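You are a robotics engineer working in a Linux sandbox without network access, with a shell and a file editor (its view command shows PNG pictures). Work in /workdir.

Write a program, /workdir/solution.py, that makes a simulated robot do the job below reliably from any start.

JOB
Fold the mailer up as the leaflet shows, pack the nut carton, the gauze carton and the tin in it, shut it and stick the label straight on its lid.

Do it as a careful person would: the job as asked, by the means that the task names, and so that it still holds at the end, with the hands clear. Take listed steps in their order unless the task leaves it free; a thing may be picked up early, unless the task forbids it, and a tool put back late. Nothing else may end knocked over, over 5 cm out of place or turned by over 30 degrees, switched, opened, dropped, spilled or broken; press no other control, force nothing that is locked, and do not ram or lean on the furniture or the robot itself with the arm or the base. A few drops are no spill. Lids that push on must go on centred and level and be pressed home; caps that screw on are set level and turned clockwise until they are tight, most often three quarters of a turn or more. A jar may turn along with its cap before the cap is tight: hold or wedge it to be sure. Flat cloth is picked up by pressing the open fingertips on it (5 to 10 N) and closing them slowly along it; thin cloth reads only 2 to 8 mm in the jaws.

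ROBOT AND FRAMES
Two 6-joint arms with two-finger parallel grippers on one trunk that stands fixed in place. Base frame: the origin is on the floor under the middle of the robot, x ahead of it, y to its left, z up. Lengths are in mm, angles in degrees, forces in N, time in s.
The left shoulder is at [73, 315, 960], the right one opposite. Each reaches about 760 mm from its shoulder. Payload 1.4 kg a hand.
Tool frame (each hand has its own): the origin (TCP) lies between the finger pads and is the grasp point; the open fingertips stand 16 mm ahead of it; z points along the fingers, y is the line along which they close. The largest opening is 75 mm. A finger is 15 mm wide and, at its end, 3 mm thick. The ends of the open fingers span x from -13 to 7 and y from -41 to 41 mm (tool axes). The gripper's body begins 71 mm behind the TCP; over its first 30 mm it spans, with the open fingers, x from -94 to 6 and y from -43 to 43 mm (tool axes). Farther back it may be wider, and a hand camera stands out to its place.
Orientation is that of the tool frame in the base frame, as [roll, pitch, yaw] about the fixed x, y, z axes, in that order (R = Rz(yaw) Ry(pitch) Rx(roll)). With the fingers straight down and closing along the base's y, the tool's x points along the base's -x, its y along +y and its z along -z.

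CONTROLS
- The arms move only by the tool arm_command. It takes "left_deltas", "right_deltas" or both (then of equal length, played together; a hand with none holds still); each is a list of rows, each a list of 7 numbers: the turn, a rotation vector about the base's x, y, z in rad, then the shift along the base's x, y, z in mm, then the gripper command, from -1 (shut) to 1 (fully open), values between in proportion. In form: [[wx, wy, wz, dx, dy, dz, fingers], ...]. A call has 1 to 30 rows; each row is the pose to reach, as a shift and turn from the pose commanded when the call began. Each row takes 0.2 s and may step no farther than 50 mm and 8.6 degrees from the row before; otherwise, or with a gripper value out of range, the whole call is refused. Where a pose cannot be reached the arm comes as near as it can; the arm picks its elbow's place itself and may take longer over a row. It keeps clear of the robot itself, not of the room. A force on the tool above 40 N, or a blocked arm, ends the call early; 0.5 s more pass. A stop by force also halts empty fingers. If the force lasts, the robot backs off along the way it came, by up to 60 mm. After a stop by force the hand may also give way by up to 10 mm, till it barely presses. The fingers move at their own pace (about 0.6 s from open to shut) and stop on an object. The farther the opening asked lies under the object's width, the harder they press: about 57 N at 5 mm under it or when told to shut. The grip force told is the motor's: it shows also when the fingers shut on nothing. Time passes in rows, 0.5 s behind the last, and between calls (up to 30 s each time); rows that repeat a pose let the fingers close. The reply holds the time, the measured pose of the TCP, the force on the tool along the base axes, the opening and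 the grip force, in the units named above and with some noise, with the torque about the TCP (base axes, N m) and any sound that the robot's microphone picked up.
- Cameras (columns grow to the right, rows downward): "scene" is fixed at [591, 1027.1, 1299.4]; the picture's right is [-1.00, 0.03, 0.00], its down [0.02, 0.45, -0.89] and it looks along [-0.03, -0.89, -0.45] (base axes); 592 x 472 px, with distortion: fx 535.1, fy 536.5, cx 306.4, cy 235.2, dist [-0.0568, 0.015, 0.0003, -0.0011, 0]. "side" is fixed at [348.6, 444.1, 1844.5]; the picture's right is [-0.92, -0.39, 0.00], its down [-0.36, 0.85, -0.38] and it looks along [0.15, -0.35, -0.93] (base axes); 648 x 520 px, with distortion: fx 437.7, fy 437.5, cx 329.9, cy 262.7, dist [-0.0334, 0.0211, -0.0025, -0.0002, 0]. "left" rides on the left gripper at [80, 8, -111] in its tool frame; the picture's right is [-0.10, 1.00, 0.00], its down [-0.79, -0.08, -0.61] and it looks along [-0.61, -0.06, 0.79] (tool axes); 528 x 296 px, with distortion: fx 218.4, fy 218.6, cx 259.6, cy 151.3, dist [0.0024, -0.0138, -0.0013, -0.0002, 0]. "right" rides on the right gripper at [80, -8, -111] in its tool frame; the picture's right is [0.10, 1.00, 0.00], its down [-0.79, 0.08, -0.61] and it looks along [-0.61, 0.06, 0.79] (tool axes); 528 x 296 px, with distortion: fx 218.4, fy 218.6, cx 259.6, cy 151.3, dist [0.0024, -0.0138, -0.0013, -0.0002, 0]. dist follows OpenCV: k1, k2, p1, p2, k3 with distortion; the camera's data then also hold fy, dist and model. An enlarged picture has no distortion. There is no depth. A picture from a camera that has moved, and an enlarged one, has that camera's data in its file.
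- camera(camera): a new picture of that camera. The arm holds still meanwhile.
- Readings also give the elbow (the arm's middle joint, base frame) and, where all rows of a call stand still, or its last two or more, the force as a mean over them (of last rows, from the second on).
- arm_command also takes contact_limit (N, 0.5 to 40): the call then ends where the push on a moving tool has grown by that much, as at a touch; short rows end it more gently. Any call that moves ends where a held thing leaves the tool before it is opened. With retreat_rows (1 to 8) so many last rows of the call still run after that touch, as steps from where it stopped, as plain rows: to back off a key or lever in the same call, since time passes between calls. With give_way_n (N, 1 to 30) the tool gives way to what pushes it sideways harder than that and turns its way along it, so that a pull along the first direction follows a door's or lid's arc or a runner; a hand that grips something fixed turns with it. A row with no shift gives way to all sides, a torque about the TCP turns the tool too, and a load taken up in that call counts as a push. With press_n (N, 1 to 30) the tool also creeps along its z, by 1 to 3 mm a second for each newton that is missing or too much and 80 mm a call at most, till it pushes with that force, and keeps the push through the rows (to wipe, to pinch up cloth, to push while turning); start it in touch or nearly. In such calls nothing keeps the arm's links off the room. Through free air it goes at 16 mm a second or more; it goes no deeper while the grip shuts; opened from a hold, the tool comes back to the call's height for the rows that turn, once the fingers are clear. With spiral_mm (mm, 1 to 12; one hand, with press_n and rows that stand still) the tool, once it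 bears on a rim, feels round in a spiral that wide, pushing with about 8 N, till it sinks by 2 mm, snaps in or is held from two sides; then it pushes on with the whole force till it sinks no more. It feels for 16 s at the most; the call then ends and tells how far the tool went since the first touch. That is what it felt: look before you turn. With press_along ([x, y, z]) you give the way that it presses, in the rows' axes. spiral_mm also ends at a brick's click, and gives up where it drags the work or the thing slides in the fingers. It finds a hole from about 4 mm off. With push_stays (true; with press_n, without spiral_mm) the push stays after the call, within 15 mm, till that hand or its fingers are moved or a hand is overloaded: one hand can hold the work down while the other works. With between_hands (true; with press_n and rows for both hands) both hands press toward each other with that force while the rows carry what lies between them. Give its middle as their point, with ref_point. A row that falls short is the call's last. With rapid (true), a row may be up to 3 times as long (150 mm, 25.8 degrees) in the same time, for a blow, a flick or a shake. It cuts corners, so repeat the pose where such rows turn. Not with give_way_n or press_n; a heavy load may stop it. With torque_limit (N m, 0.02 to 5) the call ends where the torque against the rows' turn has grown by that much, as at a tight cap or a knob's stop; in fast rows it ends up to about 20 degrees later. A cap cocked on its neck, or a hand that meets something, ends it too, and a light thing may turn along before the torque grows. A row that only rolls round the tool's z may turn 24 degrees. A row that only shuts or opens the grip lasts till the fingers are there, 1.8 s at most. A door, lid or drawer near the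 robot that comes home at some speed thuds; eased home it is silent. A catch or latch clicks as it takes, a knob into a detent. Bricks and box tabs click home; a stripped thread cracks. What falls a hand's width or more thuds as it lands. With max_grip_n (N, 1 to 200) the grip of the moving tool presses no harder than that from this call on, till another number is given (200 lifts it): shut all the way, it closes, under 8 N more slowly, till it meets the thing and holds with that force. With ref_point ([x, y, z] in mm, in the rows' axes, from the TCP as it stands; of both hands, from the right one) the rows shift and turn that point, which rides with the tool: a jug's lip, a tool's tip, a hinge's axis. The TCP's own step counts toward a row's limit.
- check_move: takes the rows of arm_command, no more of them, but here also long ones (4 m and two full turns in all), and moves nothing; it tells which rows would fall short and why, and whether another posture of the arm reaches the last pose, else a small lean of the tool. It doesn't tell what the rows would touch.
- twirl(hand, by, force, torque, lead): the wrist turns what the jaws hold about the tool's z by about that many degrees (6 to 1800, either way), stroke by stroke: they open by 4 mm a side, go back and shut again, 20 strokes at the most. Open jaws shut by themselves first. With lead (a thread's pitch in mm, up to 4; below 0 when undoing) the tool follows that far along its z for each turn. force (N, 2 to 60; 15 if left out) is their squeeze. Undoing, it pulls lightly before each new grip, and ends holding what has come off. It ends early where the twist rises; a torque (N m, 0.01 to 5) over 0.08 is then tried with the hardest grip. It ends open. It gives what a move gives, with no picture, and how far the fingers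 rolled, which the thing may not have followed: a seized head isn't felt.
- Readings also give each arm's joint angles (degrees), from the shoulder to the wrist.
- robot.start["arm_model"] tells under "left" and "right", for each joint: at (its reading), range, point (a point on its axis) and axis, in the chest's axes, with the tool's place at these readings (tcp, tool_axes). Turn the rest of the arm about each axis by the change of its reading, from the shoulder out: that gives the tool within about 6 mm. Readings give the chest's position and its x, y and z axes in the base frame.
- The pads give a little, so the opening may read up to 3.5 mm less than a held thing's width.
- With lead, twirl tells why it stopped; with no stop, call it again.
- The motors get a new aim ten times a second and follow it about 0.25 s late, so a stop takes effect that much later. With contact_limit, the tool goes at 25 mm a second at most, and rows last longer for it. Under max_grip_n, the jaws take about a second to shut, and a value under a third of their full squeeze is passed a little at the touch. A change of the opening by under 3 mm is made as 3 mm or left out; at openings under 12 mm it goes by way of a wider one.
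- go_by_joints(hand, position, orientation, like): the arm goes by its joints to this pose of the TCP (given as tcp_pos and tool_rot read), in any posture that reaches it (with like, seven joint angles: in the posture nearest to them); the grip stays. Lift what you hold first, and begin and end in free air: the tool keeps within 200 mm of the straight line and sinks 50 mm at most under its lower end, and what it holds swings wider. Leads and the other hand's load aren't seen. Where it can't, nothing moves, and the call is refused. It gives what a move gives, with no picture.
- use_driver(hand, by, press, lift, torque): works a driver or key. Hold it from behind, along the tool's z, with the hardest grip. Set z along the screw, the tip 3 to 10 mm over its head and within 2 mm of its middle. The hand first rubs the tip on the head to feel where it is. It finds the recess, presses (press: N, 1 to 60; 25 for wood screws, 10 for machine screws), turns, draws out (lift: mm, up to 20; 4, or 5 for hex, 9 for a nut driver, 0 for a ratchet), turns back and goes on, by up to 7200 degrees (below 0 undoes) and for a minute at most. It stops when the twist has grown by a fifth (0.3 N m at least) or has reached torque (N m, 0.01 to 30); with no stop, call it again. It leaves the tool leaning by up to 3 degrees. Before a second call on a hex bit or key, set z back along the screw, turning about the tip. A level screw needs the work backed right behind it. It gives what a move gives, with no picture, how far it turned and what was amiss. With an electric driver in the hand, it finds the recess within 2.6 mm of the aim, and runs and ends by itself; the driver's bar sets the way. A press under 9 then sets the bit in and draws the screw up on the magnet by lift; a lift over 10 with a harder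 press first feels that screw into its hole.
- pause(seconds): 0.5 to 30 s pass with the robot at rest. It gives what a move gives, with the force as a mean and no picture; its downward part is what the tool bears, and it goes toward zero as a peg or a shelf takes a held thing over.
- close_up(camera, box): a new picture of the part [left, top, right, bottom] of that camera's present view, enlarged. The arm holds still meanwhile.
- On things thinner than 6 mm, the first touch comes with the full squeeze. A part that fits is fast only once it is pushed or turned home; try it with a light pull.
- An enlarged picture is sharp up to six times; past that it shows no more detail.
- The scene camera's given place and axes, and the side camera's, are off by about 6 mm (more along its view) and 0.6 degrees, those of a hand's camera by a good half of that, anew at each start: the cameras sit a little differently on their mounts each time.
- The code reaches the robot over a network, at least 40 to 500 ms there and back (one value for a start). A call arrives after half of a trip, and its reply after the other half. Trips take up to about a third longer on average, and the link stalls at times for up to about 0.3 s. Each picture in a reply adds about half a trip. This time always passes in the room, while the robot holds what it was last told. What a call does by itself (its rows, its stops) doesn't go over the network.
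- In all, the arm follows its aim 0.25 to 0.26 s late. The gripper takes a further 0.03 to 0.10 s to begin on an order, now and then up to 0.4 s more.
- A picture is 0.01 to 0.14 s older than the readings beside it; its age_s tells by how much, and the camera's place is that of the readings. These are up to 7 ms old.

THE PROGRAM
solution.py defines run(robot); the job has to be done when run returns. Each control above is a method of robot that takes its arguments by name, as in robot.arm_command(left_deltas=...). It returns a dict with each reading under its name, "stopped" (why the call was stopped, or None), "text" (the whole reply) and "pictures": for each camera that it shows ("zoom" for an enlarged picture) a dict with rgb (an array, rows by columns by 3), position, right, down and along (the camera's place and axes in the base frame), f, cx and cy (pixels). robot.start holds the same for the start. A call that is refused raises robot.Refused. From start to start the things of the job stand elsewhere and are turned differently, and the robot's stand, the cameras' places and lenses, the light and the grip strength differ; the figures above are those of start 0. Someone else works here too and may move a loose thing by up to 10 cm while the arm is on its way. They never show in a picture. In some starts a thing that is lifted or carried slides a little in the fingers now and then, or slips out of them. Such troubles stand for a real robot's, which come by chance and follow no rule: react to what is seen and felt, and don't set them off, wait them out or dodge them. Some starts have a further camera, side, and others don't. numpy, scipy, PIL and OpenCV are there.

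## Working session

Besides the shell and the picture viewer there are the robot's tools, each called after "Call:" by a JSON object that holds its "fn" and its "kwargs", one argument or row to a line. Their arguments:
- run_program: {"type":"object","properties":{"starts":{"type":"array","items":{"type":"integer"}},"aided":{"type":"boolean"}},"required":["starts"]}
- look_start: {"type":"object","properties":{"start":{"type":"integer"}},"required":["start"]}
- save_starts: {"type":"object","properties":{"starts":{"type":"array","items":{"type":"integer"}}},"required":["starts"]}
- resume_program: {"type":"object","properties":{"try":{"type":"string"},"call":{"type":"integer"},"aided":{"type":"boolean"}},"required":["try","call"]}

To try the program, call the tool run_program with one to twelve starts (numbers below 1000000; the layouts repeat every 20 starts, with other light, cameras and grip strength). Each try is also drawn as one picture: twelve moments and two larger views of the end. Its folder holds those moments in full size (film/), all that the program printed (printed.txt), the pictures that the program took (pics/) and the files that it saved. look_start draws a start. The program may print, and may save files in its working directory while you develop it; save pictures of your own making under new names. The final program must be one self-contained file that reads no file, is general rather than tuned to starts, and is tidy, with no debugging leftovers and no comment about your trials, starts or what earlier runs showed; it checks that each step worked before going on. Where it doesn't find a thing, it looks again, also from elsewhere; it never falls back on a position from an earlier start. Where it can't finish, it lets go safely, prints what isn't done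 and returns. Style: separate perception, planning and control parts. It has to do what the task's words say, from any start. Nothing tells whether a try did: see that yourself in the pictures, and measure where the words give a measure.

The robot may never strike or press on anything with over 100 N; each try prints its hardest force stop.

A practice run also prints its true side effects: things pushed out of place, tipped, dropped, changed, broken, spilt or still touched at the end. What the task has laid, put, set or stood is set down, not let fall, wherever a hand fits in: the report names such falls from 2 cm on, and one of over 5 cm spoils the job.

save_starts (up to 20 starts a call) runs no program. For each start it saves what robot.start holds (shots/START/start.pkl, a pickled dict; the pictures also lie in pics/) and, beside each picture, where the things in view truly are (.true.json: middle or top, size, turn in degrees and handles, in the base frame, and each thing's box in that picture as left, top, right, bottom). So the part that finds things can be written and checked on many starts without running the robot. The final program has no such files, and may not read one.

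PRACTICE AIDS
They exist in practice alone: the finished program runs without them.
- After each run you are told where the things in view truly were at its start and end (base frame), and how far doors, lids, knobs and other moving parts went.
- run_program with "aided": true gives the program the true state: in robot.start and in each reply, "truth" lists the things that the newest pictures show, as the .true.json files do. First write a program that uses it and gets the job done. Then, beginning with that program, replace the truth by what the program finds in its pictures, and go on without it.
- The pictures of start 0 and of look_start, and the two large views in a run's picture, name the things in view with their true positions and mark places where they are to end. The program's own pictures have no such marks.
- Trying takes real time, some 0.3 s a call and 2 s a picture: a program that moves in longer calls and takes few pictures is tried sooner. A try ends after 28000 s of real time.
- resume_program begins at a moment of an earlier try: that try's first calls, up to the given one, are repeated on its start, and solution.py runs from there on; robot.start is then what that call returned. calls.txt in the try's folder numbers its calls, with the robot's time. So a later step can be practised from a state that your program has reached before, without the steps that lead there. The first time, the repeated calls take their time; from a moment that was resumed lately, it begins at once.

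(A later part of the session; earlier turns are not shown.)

```bash
cd /workdir; for n in 20 21 22; do echo "#### $n"; cut -c1-150 runs/076_start$n/log.txt | head -60; done
```

```text
#### 20
== survey 0s cpu 1s
off [-5.6  2. ] 0.6 sd [1.1 1.8 0.2] edge 296.0 leaflet 882.0
== centre_blank 100s cpu 7s
look1 M[57. -7. 2.] 17 0
   saw [496.8  39.9  18.3] [1646 1668] 
look2 M[54. 38. 2.] 28 0
   saw [461.3  -1.4  -7.9] [1806 1823] 
look3 M[35. 20. 2.] 22 0
   saw [448.  -13.5 -28.9] [1737 1753] 
   moved mailer [453.0, -15.0, 741.0] [428.0, -11.0, 741.0] -29.0 -44.0
look4 M[24. 18. 2.] 15 0
   saw [423.9 -10.  -44. ] [1764 1773] 
look5 M[19. 26. 2.] 20 0
   saw [406.6 -17.9 -68.5] [1687 1694] 
look6 M[10. 9. 2.] 7 0
   saw [390.2  -9.4 -81.9] [1659 1661] 
look7 M[5. 6. 2.] 2 0
   saw [387.8  -3.5 -86.3] [1644 1646] 
look8 M[4. 6. 2.] 1 0
   saw [386.9  -2.7 -87.3] [1644 1647] 
== raise_long_walls 382s cpu 15s
pry l[-35.8 -20.9 73.4] e[1. -10. 7.] F[-6. -10. 1.] M[-1. 17. 27.] -4 28 F=8 B=28 oR=2
look9 M[-1. 11. 11.] -4 10 F=1
   saw [393.6   0.3 -90.6] [1663 1665] 
   ! left hand out of reach, : row 9 (row 9: the arm would meet the other arm; short by 8.0 mm and 1.0 degrees)
grip 65.9 l[-36.5 -17. 132.1] e[0. -0.1 -0.1] F[-2. -3. -2.] M[1. 22. 42.] -0 49 B=49 F=6 oL=3
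   ! right hand out of reach, : row 1 (row 1: the arm would meet the other arm; short by 14.0 mm and 2.0 degrees)
front l[-42.5 -26.8 49.3] e[1.3 -10.7 -0.8] F[-4. -6. 0.] M[93. 11. 20.] -11 19 oL=0 F=1 B=19
look10 M[93. 11. 20.] -11 19 oR=0
   saw [ 397.8  -90.5 -102. ] [1546 1552] 
   ! left hand out of reach, : row 13 (row 13: the arm would meet the other arm; short by 5.0 mm and 1.0 degrees)
grip 58.5 l[-36.2 1.2 147.2] e[0. 0. 0.] F[3. 3. -0.] M[2. 29. 48.] 0 58 B=58 F=4 oR=2
front l[-34.2 -34.3 51.6] e[0.7 -3.4 -1.9] F[-4. -7. -0.] M[12. 102. 24.] -6 25 F=1 oR=0 B=27
look11 M[12. 102. 24.] -6 25
   saw [ 486.1 -118.8 -108.1] [1658 1735] 
  why left z [ 0.4 -0.3 -0.8] x [-0.9 -0.1 -0.4] [joint,self,room,arms] [-99.   0.   0.   0.] at [15 15 15 15] of 18 q None
     gap 0 {}
  why left z [-0.4 -0.3 -0.9] x [ 0.9 -0.2 -0.3] [joint,self,room,arms] [-99.   0.   0.   0.] at [15 15 15 15] of 18 q None
     gap 0 {}
  why left z [ 0.4 -0.3 -0.8] x [-0.9 -0.1 -0.4] [joint,self,room,arms] [-99.   0.   0.   0.] at [15 15 15 15] of 18 q None
     gap 0 {}
  why left z [ 0.6 -0.3 -0.8] x [-0.8 -0.1 -0.6] [joint,self,room,arms] [-99.   0.   0.   0.] at [15 15 15 15] of 18 q None
     gap 0 {}
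  why left z [ 0.4 -0.3 -0.8] x [-0.9 -0.1 -0.4] [joint,self,room,arms] [-99.   0.   0.   0.] at [15 15 15 15] of 18 q None
     gap 0 {}
  why left z [-0.5  0.4 -0.8] x [ 0.9  0.2 -0.5] [joint,self,room,arms] [-99.   0.   0.   0.] at [9 9 9 9] of 18 q None
     gap 66 {'front': (4, 0)}
EXC Failed('no room for both hands') raise_long_walls:2066 until:1999 take:1782 pair:1742
#### 21
== survey 0s cpu 1s
off [ 1.9 -0.5] -0.2 sd [1.2 1.6 0.2] edge 254.0 leaflet 834.0
== centre_blank 116s cpu 7s
   moved mailer [404.0, -60.0, 741.0] [391.0, -11.0, 741.0] -97.0 -91.0
look1 M[11. 6. 2.] -2 0
   saw [392.7 -11.5 -91.6] [1424 1427] 
look2 M[4. 1. 2.] -1 0
   saw [388.   -4.3 -89.8] [1410 1411] 
== raise_long_walls 191s cpu 8s
pry l[-36.5 -21.7 73.1] e[1.7 -9.2 7.2] F[-6. -10. 1.] M[-1. 11. 26.] -2 27 F=8 B=27 oR=2
look3 M[-2. 6. 10.] -2 9 F=1
   saw [395.   -2.7 -92.6] [1447 1448] 
   ! left hand out of reach, : row 2 (row 2: the arm would meet the other arm; short by 3.0 mm and 0.0 degrees)
grip 65.6 l[-31.8 -32.8 108.4] e[-0. -0.1 -0.1] F[0. -1. -3.] M[-0. 11. 37.] 1 40 B=40 F=5 oL=3
front l[-39.3 -23.3 60.3] e[-1.9 -14.3 -11.9] F[-3. -6. 0.] M[1. 45. 17.] -3 17 F=1 oL=0 B=17 oR=0
look4 M[1. 45. 17.] -3 17
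   saw [439.4  -6.1 -96. ] [1519 1523] 
grip 2.7 l[-38.2 -25. 137. ] e[1.8 4.1 4. ] F[2. 2. 0.] M[-1. 24. 47.] -0 57 B=57 F=6 oR=2 oL=3
front l[-34.5 -28.5 49.6] e[-2.2 -9.3 -0.8] F[-2. -5. 3.] M[7. 7. 3.] -4 1 F=104 oL=1 B=26 oR=0
look5 M[3. -13. 25.] -3 25 F=56
   saw [422.6  -7.5 -99.1] [1073 1162] 
front l[-24.1 -64.3 53. ] e[-0.9 0.2 1.4] F[-2. -5. 1.] M[-0. -3. 1.] 0 0 F=82
front l[-24. -18.5 38.5] e[-1. 1. 0.7] F[-3. -7. 3.] M[-0. -3. 1.] 0 0 F=134
front l[-23.3 -13.5 32.7] e[-1.7 4.5 -3.1] F[-3. -10. 9.] M[-0. -3. 1.] 0 0 F=142 feR=-14 feL=-14
peak l[-23.5 -12.3 30.9] e[-1.5 3.4 -1.3] F[-2. -8. 9.] M[-0. -3. 1.] 0 0 F=144 feR=-22 feL=-22
look6 M[-0. 3. 25.] 0 25 feL=-9 feR=-9 F=86
   saw [423.1  -7.4 -99.1] [1157 1223] 
   the left hand gets no farther than stage 0 of its stroke 13
  why left z [ 0.8  0.6 -0.1] x [ 0.6 -0.8 -0.3] [joint,self,room,arms] [ 13.   1. -15.   1.] at [1 1 1 1] of 3 q [ 11.8  90.5  41.8 -34.8  41.7  64.6
     gap 0 {'back': (12, -1), 'back_earL': (12, -15), 'wingL': (9, -11)}
  why left z [ 0.7  0.6 -0.3] x [ 0.7 -0.7  0.1] [joint,self,room,arms] [ 16.  14. -16.  14.] at [1 1 2 1] of 3 q [ 11.8  85.5  44.2 -16.6  46.8  79.4
     gap 0 {'wingL': (9, -16)}
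   the left hand gets no farther than stage 0 of its stroke 13
  why left z [ 0.7  0.6 -0.3] x [ 0.5 -0.8 -0.3] [joint,self,room,arms] [ 15.  17. -10.  17.] at [1 0 2 0] of 3 q [ 12.6  84.4  43.2 -14.7  47.5  53.8
     gap 0 {'back': (12, 0), 'back_earL': (12, -1), 'wingL': (9, -10)}
  why left z [ 0.6  0.8 -0.2] x [ 0.7 -0.6 -0.4] [joint,self,room,arms] [ 35.   1. -17.   1.] at [1 1 2 1] of 3 q [ 15.1  77.6  63.7 -36.   60.5  58.9
     gap 0 {'back': (12, -9), 'lid': (2, -9), 'back_earL': (12, 0), 'wingL': (10, -17)}
   the left hand gets no farther than stage 0 of its stroke 13
  why left z [ 0.8  0.6 -0.1] x [ 0.6 -0.8  0.1] [joint,self,room,arms] [  9.   3. -14.   3.] at [1 1 2 1] of 3 q [ 11.3  94.4  37.3 -34.1  41.2  90.5
     gap 0 {'wingL': (9, -14)}
  why left z [ 0.7  0.6 -0.3] x [ 0.7 -0.7  0.1] [joint,self,room,arms] [ 16.  14. -16.  14.] at [1 1 2 1] of 3 q [ 11.8  85.5  44.2 -16.6  46.8  79.4
     gap 0 {'wingL': (9, -16)}
EXC Failed('no room for both hands') raise_long_walls:2069 until:1999 sweep:1815 pair:1742
#### 22
== survey 0s cpu 1s
off [-9.8 -6.4] -0.8 sd [1.2 1.7 0.2] edge 242.0 leaflet 828.0
== centre_blank 101s cpu 7s
look1 M[-29. 23. 2.] -13 0
   saw [ 438.5   92.8 -132.3] [1791 1795] 
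   moved mailer [449.0, 98.0, 741.0] [417.0, 80.0, 741.0] -132.0 -108.0
look2 M[-25. 32. 2.] -19 0
   saw [ 406.7   75.3 -108.5] [1683 1684] 
look3 M[-12. 14. 2.] -6 0
   saw [389.1  62.  -95.3] [1609 1609] 
look4 M[-8. 12. 2.] -2 0
   saw [386.5  57.4 -91.7] [1602 1603] 
look5 M[-7. 11. 2.] -1 0
   saw [386.   56.7 -90.9] [1608 1608] 
== raise_long_walls 277s cpu 11s
pry l[-16.7 18.5 77.7] e[-18.2 -49.5 2.5] F[-3. -5. -0.] M[-5. 13. 2.] -1 0
pry l[-35.2 -25.5 73.1] e[0.3 -5.5 7.1] F[-4. -10. 2.] M[-7. 20. 26.] -2 27 F=8 B=26 oR=3
look6 M[-6. 15. 10.] -2 9 oR=1 F=1
   saw [389.7  58.2 -93.1] [1630 1630] 
   ! stopped in row 30 (left hand): the held thing left the tool
grip 3.3 l[-41.4 -26.2 137.2] e[0.2 0.6 0.4] F[-0. -1. 0.] M[-6. 36. 48.] 0 59 B=58 F=4
   ! stopped in row 1 (left hand): the held thing left the tool
EXC Failed('the right hand was stopped on its way') raise_long_walls:2066 until:1999 take:1792 park:1690 travel:1682
```

```bash
cd /workdir && for n in 23 26; do echo "#### $n"; grep -v -e why -e '  gap' runs/076_start$n/log.txt | cut -c1-130 | head -60; done;  echo "#### 28"; grep -v -e why -e '  gap' -e saw runs/076_start28/log.txt | cut -c1-125 | head -95
```

```text
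#### 23
== survey 0s cpu 1s
off [2.1 0.7] -0.2 sd [1.2 1.6 0.2] edge 206.0 leaflet 774.0
== centre_blank 108s cpu 7s
   moved mailer [461.0, -60.0, 741.0] [476.0, -114.0, 741.0] 45.0 24.0
look1 M[20. 20. 2.] 28 0
   saw [ 477.4 -112.4   24.2] [1579 1606] 
look2 M[14. 10. 2.] 22 0
   saw [ 488.3 -126.1    2.5] [1581 1615] 
look3 M[11. 2. 2.] 12 0
   saw [ 481.6 -119.9  -22.7] [1559 1579] 
look4 M[18. 6. 2.] 14 0
   saw [442.4 -83.4 -42.8] [1535 1555] 
   moved mailer [440.0, -84.0, 741.0] [408.0, -65.0, 741.0] -43.0 -49.0
look5 M[14. 7. 1.] 8 0
   saw [410.9 -64.  -49.4] [1556 1585] 
look6 M[12. 12. 2.] 23 0
   saw [396.2 -52.  -64.5] [1520 1525] 
look7 M[1. 11. 2.] 17 0
   saw [393.5 -40.9 -69.6] [1514 1519] 
look8 M[-0. 12. 2.] 16 0
   saw [394.6 -40.4 -70.9] [1516 1518] 
EXC Failed('the flat mailer does not come into reach') centre_blank:2059 until:2003
#### 26
== survey 0s cpu 1s
off [-11.    4.5] 0.3 sd [1.1 1.6 0.2] edge 242.0 leaflet 816.0
== centre_blank 115s cpu 7s
   moved mailer [453.0, -60.0, 741.0] [419.0, -67.0, 741.0] -71.0 -79.0
look1 M[8. 34. 2.] 10 0
   saw [408.5 -63.2 -78.8] [1630 1631] 
look2 M[7. 19. 2.] 4 0
   saw [393.8 -62.6 -84.3] [1589 1589] 
look3 M[6. 11. 2.] 2 0
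   saw [386.4 -62.3 -86.5] [1572 1572] 
look4 M[5. 9. 2.] 0 0
   saw [384.7 -61.  -88.2] [1567 1567] 
== raise_long_walls 256s cpu 10s
pry l[-41.7 -24.2 73.7] e[6.9 -6.7 6.6] F[-7. -11. 1.] M[3. 20. 26.] -3 27 F=8 B=27 oR=3
look5 M[1. 15. 11.] -3 10 oR=1 F=1
   saw [389.8 -58.2 -90.7] [1590 1591] 
   ! left hand out of reach, : row 9 (row 9: the arm would meet the other arm; short by 9.0 mm and 1.0 degrees)
grip 65.8 l[-35.6 -18.6 128.3] e[-0. -0.1 -0. ] F[-1. -2. -2.] M[3. 28. 42.] -0 48 B=48 F=5 oR=3 oL=3
   ! right hand out of reach, : row 1 (row 1: the arm would meet the other arm; short by 40.0 mm and 4.0 degrees)
front l[-41.5 -25.5 53.5] e[4.8 -12.2 -4.7] F[-5. -6. 0.] M[76. 85. 20.] -22 20 F=1 oL=0 oR=0
look6 M[76. 85. 20.] -22 20
   saw [ 462.  -128.1 -112.1] [1519 1550] 
EXC Failed('no room for both hands') raise_long_walls:2066 until:1999 take:1782 pair:1742
#### 28
== survey 0s cpu 1s
off [-6.5 -0.8] 0.6 sd [1.1 1.6 0.2] edge 296.0 leaflet 862.0
== centre_blank 104s cpu 7s
look1 M[13. 19. 2.] 13 0
   moved mailer [453.0, 29.0, 741.0] [423.0, 3.0, 741.0] -46.0 -63.0
look2 M[-2. 38. 2.] 26 0
look3 M[1. 23. 2.] 14 0
look4 M[4. 16. 2.] 7 0
look5 M[3. 11. 2.] 4 0
look6 M[2. 9. 2.] 2 0
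== raise_long_walls 311s cpu 12s
pry l[-35.4 -22.3 74.6] e[0.7 -8.6 5.8] F[-5. -10. 2.] M[-1. 17. 28.] -2 29 F=8 B=29 oR=3
look7 M[-3. 12. 11.] -2 10 oR=1 F=1
grip 2.8 l[-40.4 -23.3 137.4] e[1.2 2.8 3.4] F[4. 2. 0.] M[-1. 33. 48.] -1 59 B=58 F=5
front l[-39. -31.6 50.1] e[-2.2 -5.9 -1.7] F[-3. -4. 4.] M[5. 10. 3.] -4 1 F=105 B=26
look8 M[1. -2. 25.] -3 25 F=56
front l[-31.9 -64.4 51.8] e[-0.4 -2.2 0.2] F[-2. -4. 1.] M[-0. 6. 1.] 0 0 F=83
front l[-30.6 -20.2 37.8] e[5.4 2.2 1.6] F[-4. -5. 3.] M[-0. 6. 1.] 0 0 F=134
front l[-30.8 -14.7 31.3] e[6. 5.6 -1.5] F[-4. -8. 12.] M[-0. 6. 1.] 0 0 F=143 feL=-15 feR=-15
peak l[-30.4 -13.2 29.6] e[5.6 4.1 0.2] F[-3. -7. 10.] M[-0. 6. 1.] 0 0 F=146 feL=-25 feR=-25
look9 M[-0. 12. 25.] 0 26 feR=-11 feL=-11 F=87
back l[-45.5 197.3 136.9] e[0.9 0.7 6.2] F[0. 8. -1.] M[-0. 5. 8.] 0 3 lid=3 B=44
back l[-43.9 8.6 192.5] e[2.4 -1.5 2.2] F[-1. 4. 0.] M[-0. 5. 11.] 0 5 lid=8
back l[-38.2 -107.6 112. ] e[-2. -6.6 -2.9] F[-1. -1. 2.] M[-0. 5. 2.] 0 0 lid=14 beR=-3
peak l[-38.3 -108.2 111.6] e[-2. -6. -2.6] F[-1. -1. 2.] M[-0. 5. 2.] 0 0 beR=-5
look10 M[-0. 5. 1.] 0 0 lid=1 beR=-1
== build_left_side 778s cpu 22s
grip 2.5 r[42.3 -57. 38.8] e[-0.7 0.7 -0.1] F[-2. 2. -0.] M[-0. 5. 2.] -0 0 B=79
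look11 M[-0. 5. 1.] -0 0 F=89
front_earL l[-122.3 -56.9 34.7] e[-7.4 3.6 -0.6] F[-0. -6. 0.] M[-0. 6. 1.] 0 0 feL=10
front_earL l[-113.6 -39.6 35.2] e[1.6 15.2 -0.5] F[-4. -6. 4.] M[1. 9. 2.] -2 0 feL=63
front_earL l[-81.6 -30.5 27.7] e[9.5 7.4 4.6] F[-1. 2. -2.] M[1. 9. 2.] -2 0 feL=128
front_earL l[-61.2 -31.2 30.1] e[1.5 -3.1 1.7] F[-1. -2. 0.] M[1. 9. 2.] -1 0 feL=157
peak l[-61.1 -32.4 30.1] e[1.4 -1.8 1.7] F[-1. -2. 0.] M[1. 8. 1.] -1 0
look12 M[-0. 7. 1.] -1 0 feL=94
look13 M[-1. 7. 1.] -1 0 F=87
grip 2.2 r[62.1 81.9 148.7] e[-1.3 0.9 2.4] F[1. -4. -0.] M[-0. 6. 2.] -1 0
look14 M[-0. 6. 2.] 0 0 B=87
back_earL l[-126.9 43.4 32.6] e[0.8 1.9 1.5] F[-1. 4. -1.] M[-1. 6. 1.] -0 0 beL=27
back_earL l[-98.9 22.4 34.1] e[1.4 -0.5 -0.3] F[-3. 4. -2.] M[0. 5. 2.] -0 0 beL=78
back_earL l[-67.4 28.2 26.5] e[2.4 4.2 5.8] F[-2. -0. 2.] M[-1. 5. 2.] -0 0 beL=131
back_earL l[-56.5 42. 35.2] e[0. -3.5 -1.3] F[-1. -3. 2.] M[-1. 6. 2.] -0 0 beL=158
peak l[-56.6 42.1 35.1] e[0.2 -3.7 -1.2] F[-2. -3. 2.] M[-1. 6. 2.] -0 0
look15 M[-1. 6. 2.] -0 0
lifted r[96. 57.7 179.2] e[-2.6 0.7 5. ] F[-0. 5. -2.] M[7. 7. 38.] -1 12 B=82 tR=2
under l[-215.4 -17.7 46.6] e[1.3 0.1 0.4] F[-1. 3. -2.] M[7. 7. 38.] -1 12 beL=94
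lower l[-208.4 -12.1 63.3] e[-4.1 -5.2 -7.8] F[-1. -0. -2.] M[17. -1. 10.] -2 4 oL=-2 B=86
lower l[-200.2 -14.4 65.7] e[-5.7 -2.8 -7.4] F[-2. 4. -1.] M[16. -2. 2.] -2 1 lid=3 B=84
lower l[-190. -15.2 64.5] e[-4.3 -1.9 -4.6] F[-1. 4. -2.] M[7. -0. 2.] -2 0 lid=10 oL=0
lower l[-168.1 -13.7 89.8] e[-4. -3.2 -4.9] F[-1. -1. -2.] M[7. -0. 2.] -2 0
roll l[-90.1 -7.2 107.9] e[-6.5 2.5 -0.9] F[-2. -3. 1.] M[7. -0. 2.] -2 0
roll l[-93.4 -6. 45.5] e[4.4 10.4 11.7] F[-1. 0. 2.] M[7. -0. 2.] -2 0 B=78
roll l[-84.9 -18.2 35.7] e[11.9 8.4 10.7] F[-0. 0. 2.] M[7. -0. 2.] -2 0
roll l[-85.7 -12.7 18.2] e[0.9 2.7 3.2] F[1. 0. 2.] M[7. -0. 2.] -2 0 feL=87
pinch 8.1 l[-78.7 -0.4 39.4] e[-6.1 -9.7 -10.1] F[0. -1. -3.] M[7. -0. 2.] -2 0
press 8.4 l[-88.2 -29.5 11.2] e[3.4 19.5 18.1] F[2. 0. 4.] M[5. -0. 1.] -2 0 feL=76 F=76
pressing l[-99.2 -17.3 52.3] e[17.2 17.3 21.7] F[-0. 0. 5.] M[5. -0. 1.] -2 0 feL=68 F=80
pressing l[-94.3 -15.3 52.1] e[12.3 15.3 21.9] F[-2. 2. 6.] M[5. -0. 1.] -2 0 feL=72 F=83
look16 M[5. -0. 2.] -2 0 F=80
look17 M[-1. 6. 1.] -0 0 feL=76 lid=1
== build_right_side 1218s cpu 28s
grip 2.5 l[-41.3 -61.4 38.6] e[-0.5 -0.4 -1.3] F[2. 2. -0.] M[-1. 5. 2.] -0 0
look18 M[-0. 6. 2.] -0 0 F=89
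   moved mailer [377.0, -7.0, 742.0] [390.0, 122.0, 742.0] -94.0 -92.0
look19 M[-2. 5. 2.] 0 0
back_earR r[130.4 50.3 31.9] e[-4.3 1.9 3.2] F[0. 4. -2.] M[-2. 6. 3.] 0 2 beR=14 F=90
back_earR r[103.6 35.1 38.7] e[-4.1 -5.2 0.1] F[1. 4. -3.] M[-2. 6. 2.] 0 0 beR=61 F=88
back_earR r[70.6 35.2 32.5] e[-3.2 2.7 4.6] F[2. 1. 1.] M[-2. 6. 2.] 0 0 beR=123 B=70
back_earR r[55.6 44.2 41.3] e[0.8 -3.3 -3.2] F[3. -2. 2.] M[-2. 6. 2.] 0 0 beR=139 B=63
peak r[55.8 44.2 40.9] e[0.6 -3.2 -2.9] F[3. -3. 2.] M[-2. 6. 2.] 0 0
look20 M[-2. 6. 2.] 0 0 beR=83
front_earR r[124. -58.5 35.8] e[5.9 4.9 -1.7] F[2. -5. 1.] M[-2. 6. 2.] 0 0 feR=8
front_earR r[109.1 -38.6 34.7] e[-3.2 15.9 -0.6] F[-1. -0. 1.] M[-3. 9. 2.] 1 0 feR=64
front_earR r[75.3 -28.3 30.2] e[-6.8 1.9 2.5] F[4. -1. 1.] M[-3. 9. 2.] 2 0 feR=139
front_earR r[65.9 -33.3 30. ] e[-3.3 0.5 2.4] F[1. 2. 2.] M[-3. 9. 2.] 1 0 feR=158
peak r[65.6 -34. 29.8] e[-3.1 1.1 2.6] F[1. 2. 2.] M[-3. 9. 2.] 1 0
look21 M[-3. 9. 2.] 1 0 feR=94
lifted l[-56. -51.7 74.7] e[2.6 -2.5 -0.1] F[1. -0. -3.] M[-9. 6. 33.] -1 16 F=75 oL=5 tL=2
under r[217.1 -17.8 47.9] e[-2.9 0.3 3.2] F[2. -3. 1.] M[-9. 6. 33.] -1 16
lower r[208.3 -14.3 64.7] e[3.5 -3. -6.1] F[1. -0. -3.] M[-15. -4. 13.] -0 6 iR=6 F=85 tR=7 oR=13
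lower r[197.1 -11.8 72.9] e[7.2 -5.4 -11.2] F[1. 1. -3.] M[-19. -10. 2.] -0 0 F=92 iR=-0 tR=-0 oL=0 oR=2
lower r[187. -14.1 68.1] e[5. -3.1 -5. ] F[2. -2. 1.] M[-13. -11. 1.] -0 0
lower r[165.2 -14.7 93.1] e[4.3 -2.3 -6. ] F[2. -0. -3.] M[-12. -11. 2.] -0 0
roll r[91.2 -5.5 107. ] e[5.2 0.9 -0.8] F[3. -2. 1.] M[-12. -11. 2.] -0 0
roll r[95.5 -1.5 46. ] e[-6.2 5.8 9.6] F[3. -3. 1.] M[-12. -11. 2.] -0 0
roll r[83.3 -12.6 38.4] e[-10.2 2.4 7.8] F[-2. 1. 1.] M[-12. -11. 2.] -0 0
roll r[84. -12.6 23.6] e[0.8 1. -0.5] F[0. 0. 1.] M[-12. -11. 2.] -0 0 feR=90
pinch 9.3 r[80.6 -7.9 40.3] e[4.2 -3.7 -9.2] F[-1. 0. -2.] M[-12. -11. 2.] -0 0 feR=88
press 9.3 r[100.6 -21.9 9.4] e[-15.8 10.3 21.7] F[0. -0. 2.] M[-12. -11. 2.] -0 0 beR=63 B=65
pressing r[95.9 -11.1 44.6] e[-13.9 11.1 29.4] F[-1. 1. 2.] M[-12. -11. 2.] -0 0 beR=66 feR=96
pressing r[102.3 -15.1 39.3] e[-20.3 15.1 34.7] F[3. -1. 5.] M[-11. -11. 1.] -0 0 beR=61 feR=94
look22 M[-11. -11. 2.] -0 0 beR=67
lifted l[-33.4 -37.3 38.9] e[0.9 0.6 0.2] F[-2. -3. 5.] M[7. 21. 2.] -1 1 F=90
under r[57.5 -12.3 44.7] e[-0.4 2. 1.7] F[-1. 0. 2.] M[8. 22. 2.] -1 1
lower r[58.5 -10.4 38.6] e[-5.3 0. 5. ] F[3. -2. 2.] M[8. 22. 3.] -1 1 feR=93
```

```bash
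cd /workdir && ls runs/076_start20 | head -30; grep -n "meet" runs/076_start20/calls.txt | cut -c1-300 | head -3; sed -n 150,152p runs/076_start20/calls.txt | cut -c1-300; cat fake.py | head -70; cat fake_more.py
```

```text
calls.txt
ck_centre_blank_88.8.pkl
ck_raise_long_walls_297.6.pkl
film
film.png
log.txt
mont0.jpg
pics
printed.txt
solution.py
views.pkl
150 277.3 s arm_command
151 280.3 s arm_command
152 280.4 s camera
"""dry run of solution.py against a kinematic stand-in: catches code and planning errors.  python3 fake.py [start]"""
import sys,time,os,numpy as np
import solution as S
from solution import *
S.LOUD=True;N=int(sys.argv[1]) if sys.argv[1:] else 21
class Fake:
    Refused=RuntimeError
    def __init__(s):
        s.t=s.n=0
        if hasattr(S,'CK'):
            d=pickle.loads(zlib.decompress(base64.b64decode(S.CK)));s.P=dict(d['rig']['aimed']);s.g=dict(d['rig']['gap']);s.cams=d['cams'];s.start=s.rep()
        else:
            s.start=pickle.load(open(f'/workdir/shots/{N%20}/start.pkl','rb'));s.P={h:link_frames(h,SURVEY[0])[6] for h in HANDS};s.g=dict.fromkeys(HANDS,0);s.start.update(s.rep())
            s.cams={n:dict(p,rgb=p['rgb'].shape) for n,p in s.start['pictures'].items()}
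    def rep(s):
        r=dict(stopped=None,text='',time_s=round(s.t,1))
        for h in HANDS: r.update({h+'_tcp_pos':s.P[h][:3,3],h+'_tool_rot':Rotation.from_matrix(s.P[h][:3,:3]).as_euler('xyz',degrees=True),h+'_joint angles':np.insert(joints_for(h,s.P[h]),2,0),h+'_finger_gap':s.g[h],h+'_ft_force':[0,0,0],h+'_torque':[0,0,0],h+'_finger_force':0})
        return r
    def arm_command(s,**k):
        s.n+=1
        for h in HANDS:
            if h+'_deltas' in k: d=k[h+'_deltas'][-1];n=len(k[h+'_deltas']);s.P[h]=frame(rot_of(d[:3])@s.P[h][:3,:3],s.P[h][:3,3]+d[3:6]);s.g[h]=(d[6]+1)*37.5
        s.t+=.2*n+.7;return s.rep()
    def pause(s,seconds): s.t+=seconds;return s.rep()
    def camera(s,camera,box=None): s.pics=getattr(s,'pics',0)+1;p=dict(s.cams[camera],rgb=np.zeros((20,20,3),np.uint8));return dict(pictures={camera:p,'zoom':p})
    close_up=camera
os.makedirs(f'/tmp/fake{N}',exist_ok=True);os.chdir(f'/tmp/fake{N}');os.system('rm -f *')
def survey(s):
    w=s.world;w.x,w.cov,w.palettes=pickle.load(open(f'/tmp/sv{N}.pkl','rb'));s.rig.truth.update(pickle.load(open('/workdir/truths.pkl','rb'))[N%20])
    s.off=w.x[:2]-s.rig.truth['mailer']['centre'][:2];s.map_table(reload(load(f'/workdir/runs/075_start{N}/views.pkl')[0])[1][:8]);print('leaflet',s.planner.solids['leaflet'][:,0].min().round())
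DevJob.survey=survey;DevJob.see=DevRig.record=DevRig.say=DevJob.trace=lambda *a,**k:None
Rig.met_nothing=lambda *a:False
exec(open('/workdir/fake_more.py').read())
f=Fake();t=time.time();S.run(f);print('calls',f.n,'pics',f.pics,'sim',round(f.t),'cpu',round(time.time()-t))
```

```bash
cd /workdir && cat src/world.py
```

```text
HANDS = ('left', 'right')
TIP = vec(1.5, 0, 16)
TIP_CORNER = vec(6.0, 0, 15.7)
LINK_MASSES = ((1, 1.47, (0, 0, 130)), (2, 0.98, (120, 0, 54)), (3, 0.47, (60, 0, 55)), (4, 0.4, (0, 0, 0)),
               (5, 0.7, (70, 0, 0)))
MID_JOINTS = vec(35, 40, 85, 35, 90, 0)
STIFFNESS = vec(80, 80, 80, 10, 10, 10)


def small_move(p):
    """Pose from a rotation vector in degrees and a shift."""
    return frame(rot_of(np.radians(p[:3])), p[3:6])


def joint_axes(hand, frames):
    k = SIDE[hand]
    return np.array([-k * frames[0][:3, 2], frames[1][:3, 1], frames[2][:3, 1], frames[3][:3, 1],
                     k * frames[4][:3, 2], -k * frames[5][:3, 0]])


def joint_levers(hand, frames, point):
    """How a point that rides on the tool moves with each joint (mm per radian)."""
    return np.cross(joint_axes(hand, frames), point - np.array([F[:3, 3] for F in frames[:6]]))


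def strain(hand, q, push):
    """How far (degrees) the soft joints' aims have to lie beyond them for the fingertips to push with this force."""
    frames = link_frames(hand, q)
    return np.degrees(joint_levers(hand, frames, apply(frames[6], TIP)) @ push / 1000 / STIFFNESS)


def weight_torques(hand, q):
    frames, torque = link_frames(hand, q), np.zeros(6)
    for link, mass, centre in LINK_MASSES:
        torque[:link + 1] -= 9.81e-3 * mass * joint_levers(hand, frames, apply(frames[link], centre))[:link + 1, 2]
    return torque


class Posture:
    """What one arm reads: joint angles, the way each joint last moved, and the opening."""

    def __init__(self, hand, q, heading, gap):
        self.hand, self.q, self.heading, self.gap = hand, np.array(q, float), np.array(heading, float), gap
        self.weight = weight_torques(hand, self.q)

    def true_frames(self, p):
        """Link frames under the arm errors p: zero, gain, sag and play of the joints, the foot's seat, the wrist."""
        q = self.q + p[0:6] + p[6:12] * (self.q - MID_JOINTS) / 100 + p[12:18] * self.weight - p[18:24] * self.heading
        foot = frame(p=BASE[self.hand])
        seat = foot @ small_move(p[24:30]) @ inverse(foot)
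        frames = [seat @ F for F in link_frames(self.hand, q)]
        stretch = p[36] * frames[1][:3, 2] + p[37] * frames[2][:3, 0] + p[38] * frames[3][:3, 0] + \
            p[39] * frames[2][:3, 1] + frames[6][:3, :3] @ p[40:43]
        frames[6][:3, 3] += stretch
        return frames


ARM_MEAN = np.r_[np.zeros(12), 0, .03, .2, .3, .2, 0, .18, .08, .05, .03, .12, .05, np.zeros(19)]
ARM_SPREAD = np.r_[1, 1, 1, 1.8, 1.8, 2.5, [1.0] * 6, 0, .08, .15, .4, .6, 0, [.06] * 6, .3, .3, .1, 1.5, 1.5, 1.5,
                   .4, .4, .4, 2.5, 2.5, 3.5, [.7] * 4, .3, .3, .5] + 1e-4


def _edge_samples():
    """Points along the cut edges: panel index, place in the flat blank, outward normal."""
    rows = []
    for index, (name, (_, _, _, outline, creased)) in enumerate(PANELS.items()):
        o = np.array(outline, float)
        turn = np.sign(cv2.contourArea(o.astype(np.float32), True))
        for i, (a, b) in enumerate(zip(o, np.roll(o, -1, 0))):
            length = np.linalg.norm(b - a)
            if i in creased or length < 5 or (name.startswith('inner') and i in (3, 7)):
                continue
            n, t = int(length / 5) + 1, (b - a) / length
            rows += [(index, *(a + (b - a) * (j + .5) / n), turn * t[1], -turn * t[0]) for j in range(n)]
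    rows += [(0, k * x, j * y, k * n, 0) for k in (-1, 1) for j in (-1, 1) for y in (21, 26, 31, 36)
             for x, n in ((78.7, 1), (83.4, -1))]
    rows = np.array(rows)
    return rows[:, 0].astype(int), rows[:, 1:3], rows[:, 3:5]


EDGE_PANEL, EDGE_POINT, EDGE_NORMAL = _edge_samples()
MAP_ORIGIN = vec(-340, -230)


def _outline_maps():
    """For each panel, the distance (mm, below zero within it) from its outline, on a millimetre grid."""
    maps = {}
    for name, panel in PANELS.items():
        mask = np.zeros((630, 680), np.uint8)
        cv2.fillPoly(mask, [np.round((np.array(panel[3]) - MAP_ORIGIN) * 16).astype(np.int32)], 1, shift=4)
        maps[name] = cv2.distanceTransform(1 - mask, cv2.DIST_L2, 5) - cv2.distanceTransform(mask, cv2.DIST_L2, 5)
    return maps


OUTLINE_MAPS = _outline_maps()


def off_outline(name, flat):
    cells = np.clip(np.round(flat[..., :2] - MAP_ORIGIN), 0, (679, 629)).astype(int)
    return OUTLINE_MAPS[name][cells[..., 1], cells[..., 0]]


def carried_by(crease):
    """The panels that turn with a crease."""
    out = [crease]
    for name in CREASES:
        if PANELS[name][0] in out:
            out.append(name)
    return out


CARRIES = np.array([[name in carried_by(crease) for name in PANELS] for crease in CREASES])
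ANGLES = {'tilt': 3, **{name: 6 + i for i, name in enumerate(CREASES)}}


class World:
    """Running estimate (a Kalman filter) of the mailer's place and folds and of the errors of arms and cameras."""

    def __init__(self):
        parts = [('place', np.zeros(6), [30, 30, .05, .02, .02, 10]), ('folds', np.zeros(16), np.full(16, .05))]
        parts += [(hand, ARM_MEAN, ARM_SPREAD) for hand in HANDS]
        parts += [(camera, np.zeros(6), [.6, .6, .6, 6, 6, 10]) for camera in ('scene', 'side')]
        self.at, self.palettes, n = {}, {}, 0
        for name, mean, _ in parts:
            self.at[name] = np.arange(n, n + len(mean))
            n += len(mean)
        self.x = np.concatenate([p[1] for p in parts])
        self.cov = np.diag(np.concatenate([p[2] for p in parts]) ** 2.0)

    @property
    def base(self):
        x, y, z, _, roll, yaw = self.x[:6]
        return flat_frame(x, y, yaw, TABLE + z) @ small_move([0, roll, 0, 0, 0, 0])

    @property
    def ground(self):
        """The mailer's frame, laid flat on the table."""
        return flat_frame(self.x[0], self.x[1], self.x[5])

    @property
    def folds(self):
        return {name: self.x[index] for name, index in ANGLES.items()}

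    def panels(self, **folds):
        return panel_frames(self.base, {**self.folds, **folds})

    def tool(self, posture):
        return posture.true_frames(self.x[self.at[posture.hand]])[-1]

    def _forget(self, index, value, spread):
        self.cov[index, :] = self.cov[:, index] = 0
        self.cov[index, index] = spread ** 2
        if value is not None:
            self.x[index] = value

    def expect(self, crease, angle=None, spread=10.0):
        self._forget(ANGLES[crease], angle, spread)

    def doubt(self, crease):
        i = ANGLES[crease]
        return np.sqrt(self.cov[i, i])

    def may_have_slid(self, mm, degrees, to=None):
        if to is not None:
            self.x[[0, 1, 5]] = to[0, 3], to[1, 3], yaw_of(to)
        self.cov[[0, 1, 5], [0, 1, 5]] += vec(mm, mm, degrees) ** 2

    def camera_pose(self, view, p=None):
        p = self.x[self.at[view.camera]] if p is None else p
        if view.camera in HANDS:
            return view.postures[view.camera].true_frames(p)[-1] @ view.mount @ small_move(p[30:36])
        return view.given @ small_move(p)

    def adopt(self, view):
        """Give a view its camera's true pose and colours, as far as they are known."""
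        view.pose = self.camera_pose(view)
        view.mask = self.robot_mask(view)
        if view.camera in self.palettes:
            view.develop(*self.palettes[view.camera])
        return view

    def _camera_slopes(self, view):
        """How the camera moves in its own axes with each of its error terms."""
        p = self.x[self.at[view.camera]]
        back = inverse(self.camera_pose(view, p))
        steps = [back @ self.camera_pose(view, p + 1e-3 * e) for e in np.eye(len(p))]
        return np.array([np.r_[np.degrees([D[2, 1], D[0, 2], D[1, 0]]), D[:3, 3]] for D in steps]).T / 1e-3

    def robot_mask(self, view):
        """The pixels in which the robot's arms may stand."""
        mask = np.zeros(view.rgb.shape[:2], np.uint8)
        back = inverse(view.pose)
        for hand, posture in view.postures.items():
            frames = posture.true_frames(self.x[self.at[hand]])
            solids = [apply(frames[6], s) for s in hand_solids(hand, posture.gap)]
            if hand == view.camera:
                solids, slack = solids[:-2], 1.5
            else:
                solids += [apply(frames[link], s) for link, s in ARM_SOLIDS] + [BASE[hand] + s for s in FOOT_SOLIDS]
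                slack = 4.0
            for solid in solids:
                depth = apply(back, solid)[:, 2]
                if depth.max() > 20:
                    hull = cv2.convexHull(np.round(view.project(solid)).astype(np.int32))
                    cv2.fillConvexPoly(mask, hull, 1)
                    cv2.polylines(mask, [hull], True, 1, 1 + int(2 * slack * view.f[0] / max(depth.mean(), 60)))
        return mask

    def edges_in(self, view, frames, which=slice(None)):
        """The edge samples on the faces turned to the camera: points, pixels, normals in the picture,
        width of the dark cut face in pixels, and whether nothing hides them."""
        eye = view.pose[:3, 3]
        panel = EDGE_PANEL[which]
        F = np.array([frames[name] for name in PANELS])[panel]
        points = np.einsum('nij,nj->ni', F[:, :3, :2], EDGE_POINT[which]) + F[:, :3, 3]
        out = np.einsum('nij,nj->ni', F[:, :3, :2], EDGE_NORMAL[which])
        face = F[:, :3, 2]
        height = ((eye - points) * face).sum(1) - CARD / 2
        points = points + face * CARD * (height > 0)[:, None]
        face = face * np.sign(height)[:, None]
        pixels, ahead, beyond, under = view.project(np.array([points, points + np.cross(face, out), points + out,
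                                                              points - CARD * face]))
        along = ahead - pixels
        normals = np.column_stack([along[:, 1], -along[:, 0]]) / (np.linalg.norm(along, axis=1)[:, None] + 1e-9)
        normals *= np.sign(((beyond - pixels) * normals).sum(1))[:, None]
        distance = np.linalg.norm(eye - points, axis=1)
        seen = view.inside(pixels, 4) & ((points - eye) @ view.pose[:3, 2] > 25) & (np.abs(height) > 0.08 * distance)
        seen &= sample(view.mask, pixels) == 0
        for index, name in enumerate(PANELS):
            back = inverse(frames[name])
            p, e = apply(back, points), apply(back, eye)
            for level in (0.3, CARD - 0.3):
                t = (level - p[:, 2]) / (e[2] - p[:, 2] + 1e-9)
                hit = off_outline(name, p + t[:, None] * (e - p)) < 1.0
                seen &= ~(hit & (t * distance > 1.5) & (t < 1) & (panel != index))
        return points, pixels, normals, ((under - pixels) * normals).sum(1), seen

    def _slopes(self, view, frames, points, normals, panel):
        """How far each edge sample moves along its normal with the mailer's terms, and with the camera's pose."""
        here = view.project(points)
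        pull = np.column_stack([((view.project(points + .01 * e) - here) * normals).sum(1) / .01 for e in np.eye(3)])
        degree = np.pi / 180
        turn = np.cross(points - self.base[:3, 3], pull) * degree
        pivot, axis = crease_line(frames, 'back')
        columns = [pull, -np.cross(points - pivot, pull) @ axis[:, None] * degree, turn @ self.ground[:3, 1:3]]
        for crease, carried in zip(CREASES, CARRIES):
            pivot, axis = crease_line(frames, crease)
            columns.append((np.cross(points - pivot, pull) @ axis * degree * carried[panel])[:, None])
        R = view.pose[:3, :3]
        return np.hstack(columns), -np.hstack([np.cross(points - view.pose[:3, 3], pull) @ R * degree, pull @ R])

    def observe(self, views, rounds=7, afresh=False):
        """Fit the model's edges to the pictures; afresh, these take the place of all earlier ones. Returns, for each
        panel, how many samples were found of how many should have been seen."""
        n = len(self.x)
        wobble = np.concatenate([[.08] * 3 + [.35] * 3 if v.camera in HANDS else [.004] * 3 + [.05] * 3 for v in views])
        prior = np.zeros((n + len(wobble),) * 2)
        prior[:n, :n], prior[n:, n:] = self.cov, np.diag(wobble ** 2)
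        start = np.r_[self.x, np.zeros(len(wobble))]
        state, cov, firm = start.copy(), prior, np.linalg.inv(prior)
        if afresh:
            blank = World()
            start[22:n], firm[:n, :n] = blank.x[22:], np.linalg.inv(blank.cov)
        slopes = [self._camera_slopes(v) for v in views]
        for step in range(rounds):
            frames, batches = self.panels(), []
            counts = np.zeros((len(PANELS), 2), int)
            for k, view in enumerate(views):
                own = np.arange(n + 6 * k, n + 6 * k + 6)
                view.pose = self.camera_pose(view) @ small_move(state[own])
                if step % 3 == 0:
                    view.mask = self.robot_mask(view)
                points, pixels, normals, cut, seen = self.edges_in(view, frames)
                if not seen.any():
                    continue
                J = np.zeros((seen.sum(), len(state)))
                J[:, :22], J[:, own] = self._slopes(view, frames, points[seen], normals[seen], EDGE_PANEL[seen])
                J[:, self.at[view.camera]] = J[:, own] @ slopes[k]
                scale = view.f[0] / np.linalg.norm(points[seen] - view.pose[:3, 3], axis=1)
                noise = np.hypot(0.45, 0.4 * scale)
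                unsure = np.sqrt(((J @ (prior * 0.2 ** step + (cov if step else 0))) * J).sum(1))
                window = np.hypot(unsure, noise)
                offset, found = find_edges(view, pixels[seen], normals[seen], cut[seen], window)
                np.add.at(counts, EDGE_PANEL[seen], np.column_stack([found & (np.abs(offset) < 2 * noise), found | True]))
                batches.append((J[found], offset[found], noise[found], window[found]))
            if not batches:
                break
            J, offset, noise, window = (np.concatenate(b) for b in zip(*batches))
            change = np.zeros(len(state))
            for narrow in (2.0, 1.2, 0.8, 0.6):
                width = np.maximum(narrow * window, 1.5 * noise)
                weight = 1 / (1 + ((offset - J @ change) / width) ** 2) ** 2 / (noise ** 2 + (0.5 * window) ** 2)
                cov = np.linalg.inv(firm + J.T @ (J * weight[:, None]))
                change = cov @ (J.T @ (weight * offset) - firm @ (state - start))
            state += change
            self.x = state[:n].copy()
        self.cov = (cov[:n, :n] + cov[:n, :n].T) / 2
        return dict(zip(PANELS, counts))

    def _update(self, H, surprise, noise):
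        """Take in a measurement, unless it is too unlikely. Returns whether it was taken."""
        S = H @ self.cov @ H.T + np.eye(len(H)) * noise ** 2
        if surprise @ np.linalg.solve(S, surprise) > 10 * len(H):
            return False
        gain = self.cov @ H.T @ np.linalg.inv(S)
        self.x, self.cov = self.x + gain @ surprise, self.cov - gain @ S @ gain.T
        return True

    def observe_spots(self, view, spots, pixels, noise):
        """Take in that these spots of the flat blank show at these pixels."""
        view.pose, frames, points = self.camera_pose(view), self.panels(), np.repeat(apply(self.base, spots), 2, 0)
        H, normals = np.zeros((len(points), len(self.x))), np.tile(np.eye(2), (len(spots), 1))
        H[:, :22], by_pose = self._slopes(view, frames, points, normals, np.zeros(len(points), int))
        H[:, self.at[view.camera]] = by_pose @ self._camera_slopes(view)
        self._update(H, (pixels - view.project(points[::2])).ravel(), noise)

    def observe_fingertips(self, view):
        """Find the hand camera's seat from where its picture shows the fingertips. Returns how many it found."""
        hand = view.camera
        gap, terms = view.postures[hand].gap, self.at[hand][30:36]
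        corners = [TIP_CORNER + (0, y, 0) for y in ([0] if gap < 2 else [-gap / 2 - 1, gap / 2 + 1])]
        found = 0
        for corner in corners:
            def pixel(p, point=corner):
                return view.project(point, view.mount @ small_move(p))
            here = pixel(self.x[terms])
            seen = find_fingertip(view, here, unit(here - pixel(self.x[terms], corner - (0, 0, 5))))
            if seen is None:
                continue
            H = np.zeros((2, len(self.x)))
            H[:, terms] = np.array([(pixel(self.x[terms] + .01 * e) - here) / .01 for e in np.eye(6)]).T
            found += self._update(H, seen - here, view.f[0] / 800)
        return found


def find_fingertip(view, guess, ahead):
    """The end of the dark finger that points along `ahead` near the pixel `guess`, against a light ground."""
    step = view.f[0] / 146 / 5
    across = vec(ahead[1], -ahead[0])
    a, b = np.mgrid[-60:61, -60:61] * step
    patch = sample(view.rgb, guess + a[..., None] * ahead + b[..., None] * across).astype(np.float32).mean(2)
    patch = cv2.GaussianBlur(patch, (0, 0), 0.8)
    dark, light = np.percentile(patch, 3), np.percentile(patch, 60)
    count, labels = cv2.connectedComponents((patch < (dark + light) / 2).astype(np.uint8))
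    roots = labels[0][labels[0] > 0]
    if light - dark < 30 or not len(roots):
        return None
    rows, columns = np.nonzero(labels == np.bincount(roots).argmax())
    end = rows > rows.max() - 8
    if rows.max() > 115 or np.ptp(columns[end]) > 35:
        return None
    return guess + ((rows.max() - 60) * ahead + (columns[end].mean() - 60) * across) * step


def edge_strength(view, pixels, normals, cut, offsets):
    """How much the picture looks like a card edge at these offsets along each sample's normal."""
    at = pixels[:, None] + normals[:, None] * offsets[..., None]
    along = np.column_stack([normals[:, 1], -normals[:, 0]])[:, None] * 1.5
    slope = sum(sample(view.slope_x, at + k * along) * normals[:, None, :1] +
                sample(view.slope_y, at + k * along) * normals[:, None, 1:] for k in (-1, 0, 1)) / 3
    darker, greyer = -slope[..., 0], np.maximum(-slope[..., 1], 0)
    strength = np.where((cut > 0.8)[:, None], np.maximum(darker, 0), np.maximum(darker, -0.6 * darker) + greyer)
    return strength * (view.inside(at) & (sample(view.mask, at) == 0))


def find_edges(view, pixels, normals, cut, window):
    """For each sample, the offset of the likeliest edge within about three windows, and whether there is one."""
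    reach = np.clip(3 * window, 2.5, 45)
    half = int(np.clip(reach.max(), 10, 45))
    offsets = reach[:, None] * np.linspace(-1, 1, 2 * half + 1)
    strength = edge_strength(view, pixels, normals, cut, offsets)
    card = sample(view.card, pixels[:, None] + normals[:, None] * (offsets - 2.5)[..., None])
    peak = (strength[:, 1:-1] >= strength[:, :-2]) & (strength[:, 1:-1] > strength[:, 2:])
    peak &= (strength[:, :-2] > 0) & (strength[:, 2:] > 0) & (strength[:, 1:-1] > 0.018)
    merit = (np.tanh(strength / 0.08) * (0.15 + card) * np.exp(-1.5 * (offsets / reach[:, None]) ** 2))[:, 1:-1] * peak
    rows, best = np.arange(len(pixels)), merit.argmax(1) + 1
    a, b, c = strength[rows, best - 1], strength[rows, best], strength[rows, best + 1]
    shift = 0.5 * (a - c) / np.minimum(a - 2 * b + c, -1e-9)
    return offsets[rows, best] + np.clip(shift, -1, 1) * reach / half, merit.max(1) > 0
```

```bash
cd /workdir && cat > /tmp/e.py <<'E'
@guarded
def run(robot):
    j=resumed(robot);w=j.world;r=j.rig
    w.x[[0,1,5]]=393.6,0.3,-90.6;w.expect('back',10);w.expect('tilt',10)
    states = [dict(tilt=a, back=max(a, 30), front=62 - a) for a in np.linspace(62, 0, 4)[1:]]
    states += [dict(tilt=0, back=30, front=a) for a in (85, 108, 85, 64)]
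    work, hold = j.pair('left', *taking(w, *FRONT_EDGE, 5, 62, states), HOLDS['edge'], 20)
    P=j.planner
    qr=P.commanded('right',joints_for('right',hold[-1].pose),hold[-1].push);Fr=link_frames('right',qr)
    A=inverse(w.ground)@hold[-1].pose;print('hold',qr,'z',A[:3,2],'x',A[:3,0],apply(A,TIP))
    for g in work[:11]:
        q=P.commanded('left',joints_for('left',g.pose),g.push);F=link_frames('left',q)
        parts={f'h{i}':apply(Fr[6],filled(s,4)) for i,s in enumerate(hand_solids('right',0))};parts.update({f'a{l}':apply(Fr[l],filled(s,8)) for l,s in ARM_SOLIDS})
        d={}
        for n,c in parts.items():
            for i,v in enumerate(hand_shape('left',round(g.gap)).distances(F[6],c)): d[f'h{i}',n]=v
            for l,s in ARM_SHAPES: d[f'a{l}',n]=s.distances(F[l],c)[0]
        A=inverse(w.ground)@g.pose
        print(q,'x',A[:3,0],[(k,round(v)) for k,v in sorted(d.items(),key=lambda t:t[1])[:3]])
E
./mk.sh 076_start20 raise_long_walls < /tmp/e.py; ./fk.sh 20
```

```text
resume 076_start20 call ['164', '297.6'] 297.6
hold [ 24.4  75.5  55.9  55.   57.4 -65.4] z [-0.6 -0.2 -0.7] x [ 0.8 -0.1 -0.6] [ 1.6 84.6  6.1]
[ 61.1  23.  114.9  30.2 106.  -37.6] x [-1.   0.1  0. ] [(('a3', 'a1'), 50), (('h0', 'h0'), 50), (('h1', 'h0'), 50)]
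[ 60.   29.3 116.5  22.  105.8 -38.7] x [-1.   0.1  0. ] [(('h0', 'h0'), 50), (('h1', 'h0'), 50), (('h2', 'h0'), 50)]
[ 59.6  31.1 116.5  20.1 105.7 -39.1] x [-1.   0.1  0. ] [(('h0', 'h0'), 50), (('h1', 'h0'), 50), (('h2', 'h0'), 50)]
[ 57.6  31.6 114.2  16.1 108.9 -41.5] x [-1.   0.1  0. ] [(('a3', 'a1'), 40), (('a3', 'a2'), 48), (('h0', 'h0'), 50)]
[ 57.3  28.  113.2  20.  109.8 -42. ] x [-1.   0.1  0. ] [(('a3', 'a1'), 33), (('a3', 'a2'), 42), (('h0', 'h0'), 50)]
[ 56.6  25.2 111.3  23.8 110.5 -43. ] x [-1.   0.1  0. ] [(('a3', 'a1'), 26), (('h6', 'a2'), 33), (('a3', 'a2'), 37)]
[ 55.3  23.4 108.5  27.2 111.  -44.6] x [-1.   0.1  0. ] [(('h7', 'a2'), 23), (('a3', 'a1'), 28), (('a3', 'a2'), 29)]
[ 54.   22.6 105.3  31.3 110.7 -46.2] x [-1.   0.1  0. ] [(('h7', 'a2'), 21), (('a3', 'a2'), 22), (('a3', 'a1'), 24)]
[ 52.4  22.5 101.5  34.8 110.5 -48.2] x [-1.   0.1  0. ] [(('h7', 'a2'), 15), (('a3', 'a2'), 22), (('a3', 'a1'), 23)]
[ 50.5  23.3  97.2  37.4 110.4 -50.4] x [-1.   0.1  0. ] [(('h7', 'a2'), 10), (('a3', 'a2'), 16), (('h8', 'a2'), 25)]
[ 53.5  20.7 104.4  33.8 111.5 -47.4] x [-1.   0.1  0. ] [(('a3', 'a2'), 24), (('a3', 'a1'), 26), (('h7', 'a2'), 37)]
Traceback (most recent call last):
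  File "/workdir/fake.py", line 34, in <module>
    f=Fake();t=time.time();S.run(f);print('calls',f.n,'pics',f.pics,'sim',round(f.t),'cpu',round(time.time()-t))
AttributeError: 'Fake' object has no attribute 'pics'
```

```bash
cd /workdir && cat > /tmp/e.py <<'E'
import re
@guarded
def run(robot):
    j=fresh(robot);r=j.rig;P=j.planner;rng=np.random.default_rng(int(abs(robot.start['left_tcp_pos'][1])*10));out=[]
    j.world.x[:2]=900,0
    def pose(hand,z0):
        while 1:
            z=unit(vec(*rng.normal(0,.45,2),-1)+vec(.2,-.3*SIDE[hand],0));R=aim(z,rng.normal(size=3))
            T=frame(R,vec(rng.uniform(300,520),rng.uniform(-70,70),z0+rng.uniform(0,90)));q=joints_for(hand,T)
            if q is not None and P.joint_room(hand,q)>2 and P.clearance(hand,q,0,np.zeros((0,3)),np.zeros((0,3)))>0: return T,q
    def row(A,B,g): return np.r_[rotvec_of(B[:3,:3]@A[:3,:3].T),B[:3,3]-A[:3,3],g/37.5-1].tolist()
    j.park('left');j.park('right')
    for i in range(14):
        T,q=pose('right',800)
        try: j.travel('right',Goal(T,0))
        except Failed: continue
        qr=joints_for('right',r.aimed['right']);arms=j.other_arm('left');n=0
        for k in range(300):
            T,q=pose('left',800);q0=joints_for('left',r.aimed['left']);g=0
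            if P.clearance('left',q,g,np.zeros((0,3)),arms)>3: continue
            qs=[q0+(q-q0)*s for s in np.r_[.12,.25,.37,np.linspace(.5,1,26)]]
            try: t=robot.check_move(left_deltas=[row(r.aimed['left'],link_frames('left',s)[6],g) for s in qs])['text']
            except robot.Refused as e: t='REFUSED '+str(e)
            out.append((qr,qs,t));n+=1
            if n>=25: break
        pickle.dump(out,open('probe.pkl','wb'))
E
./mk.sh < /tmp/e.py
```

```text
(no output)
```

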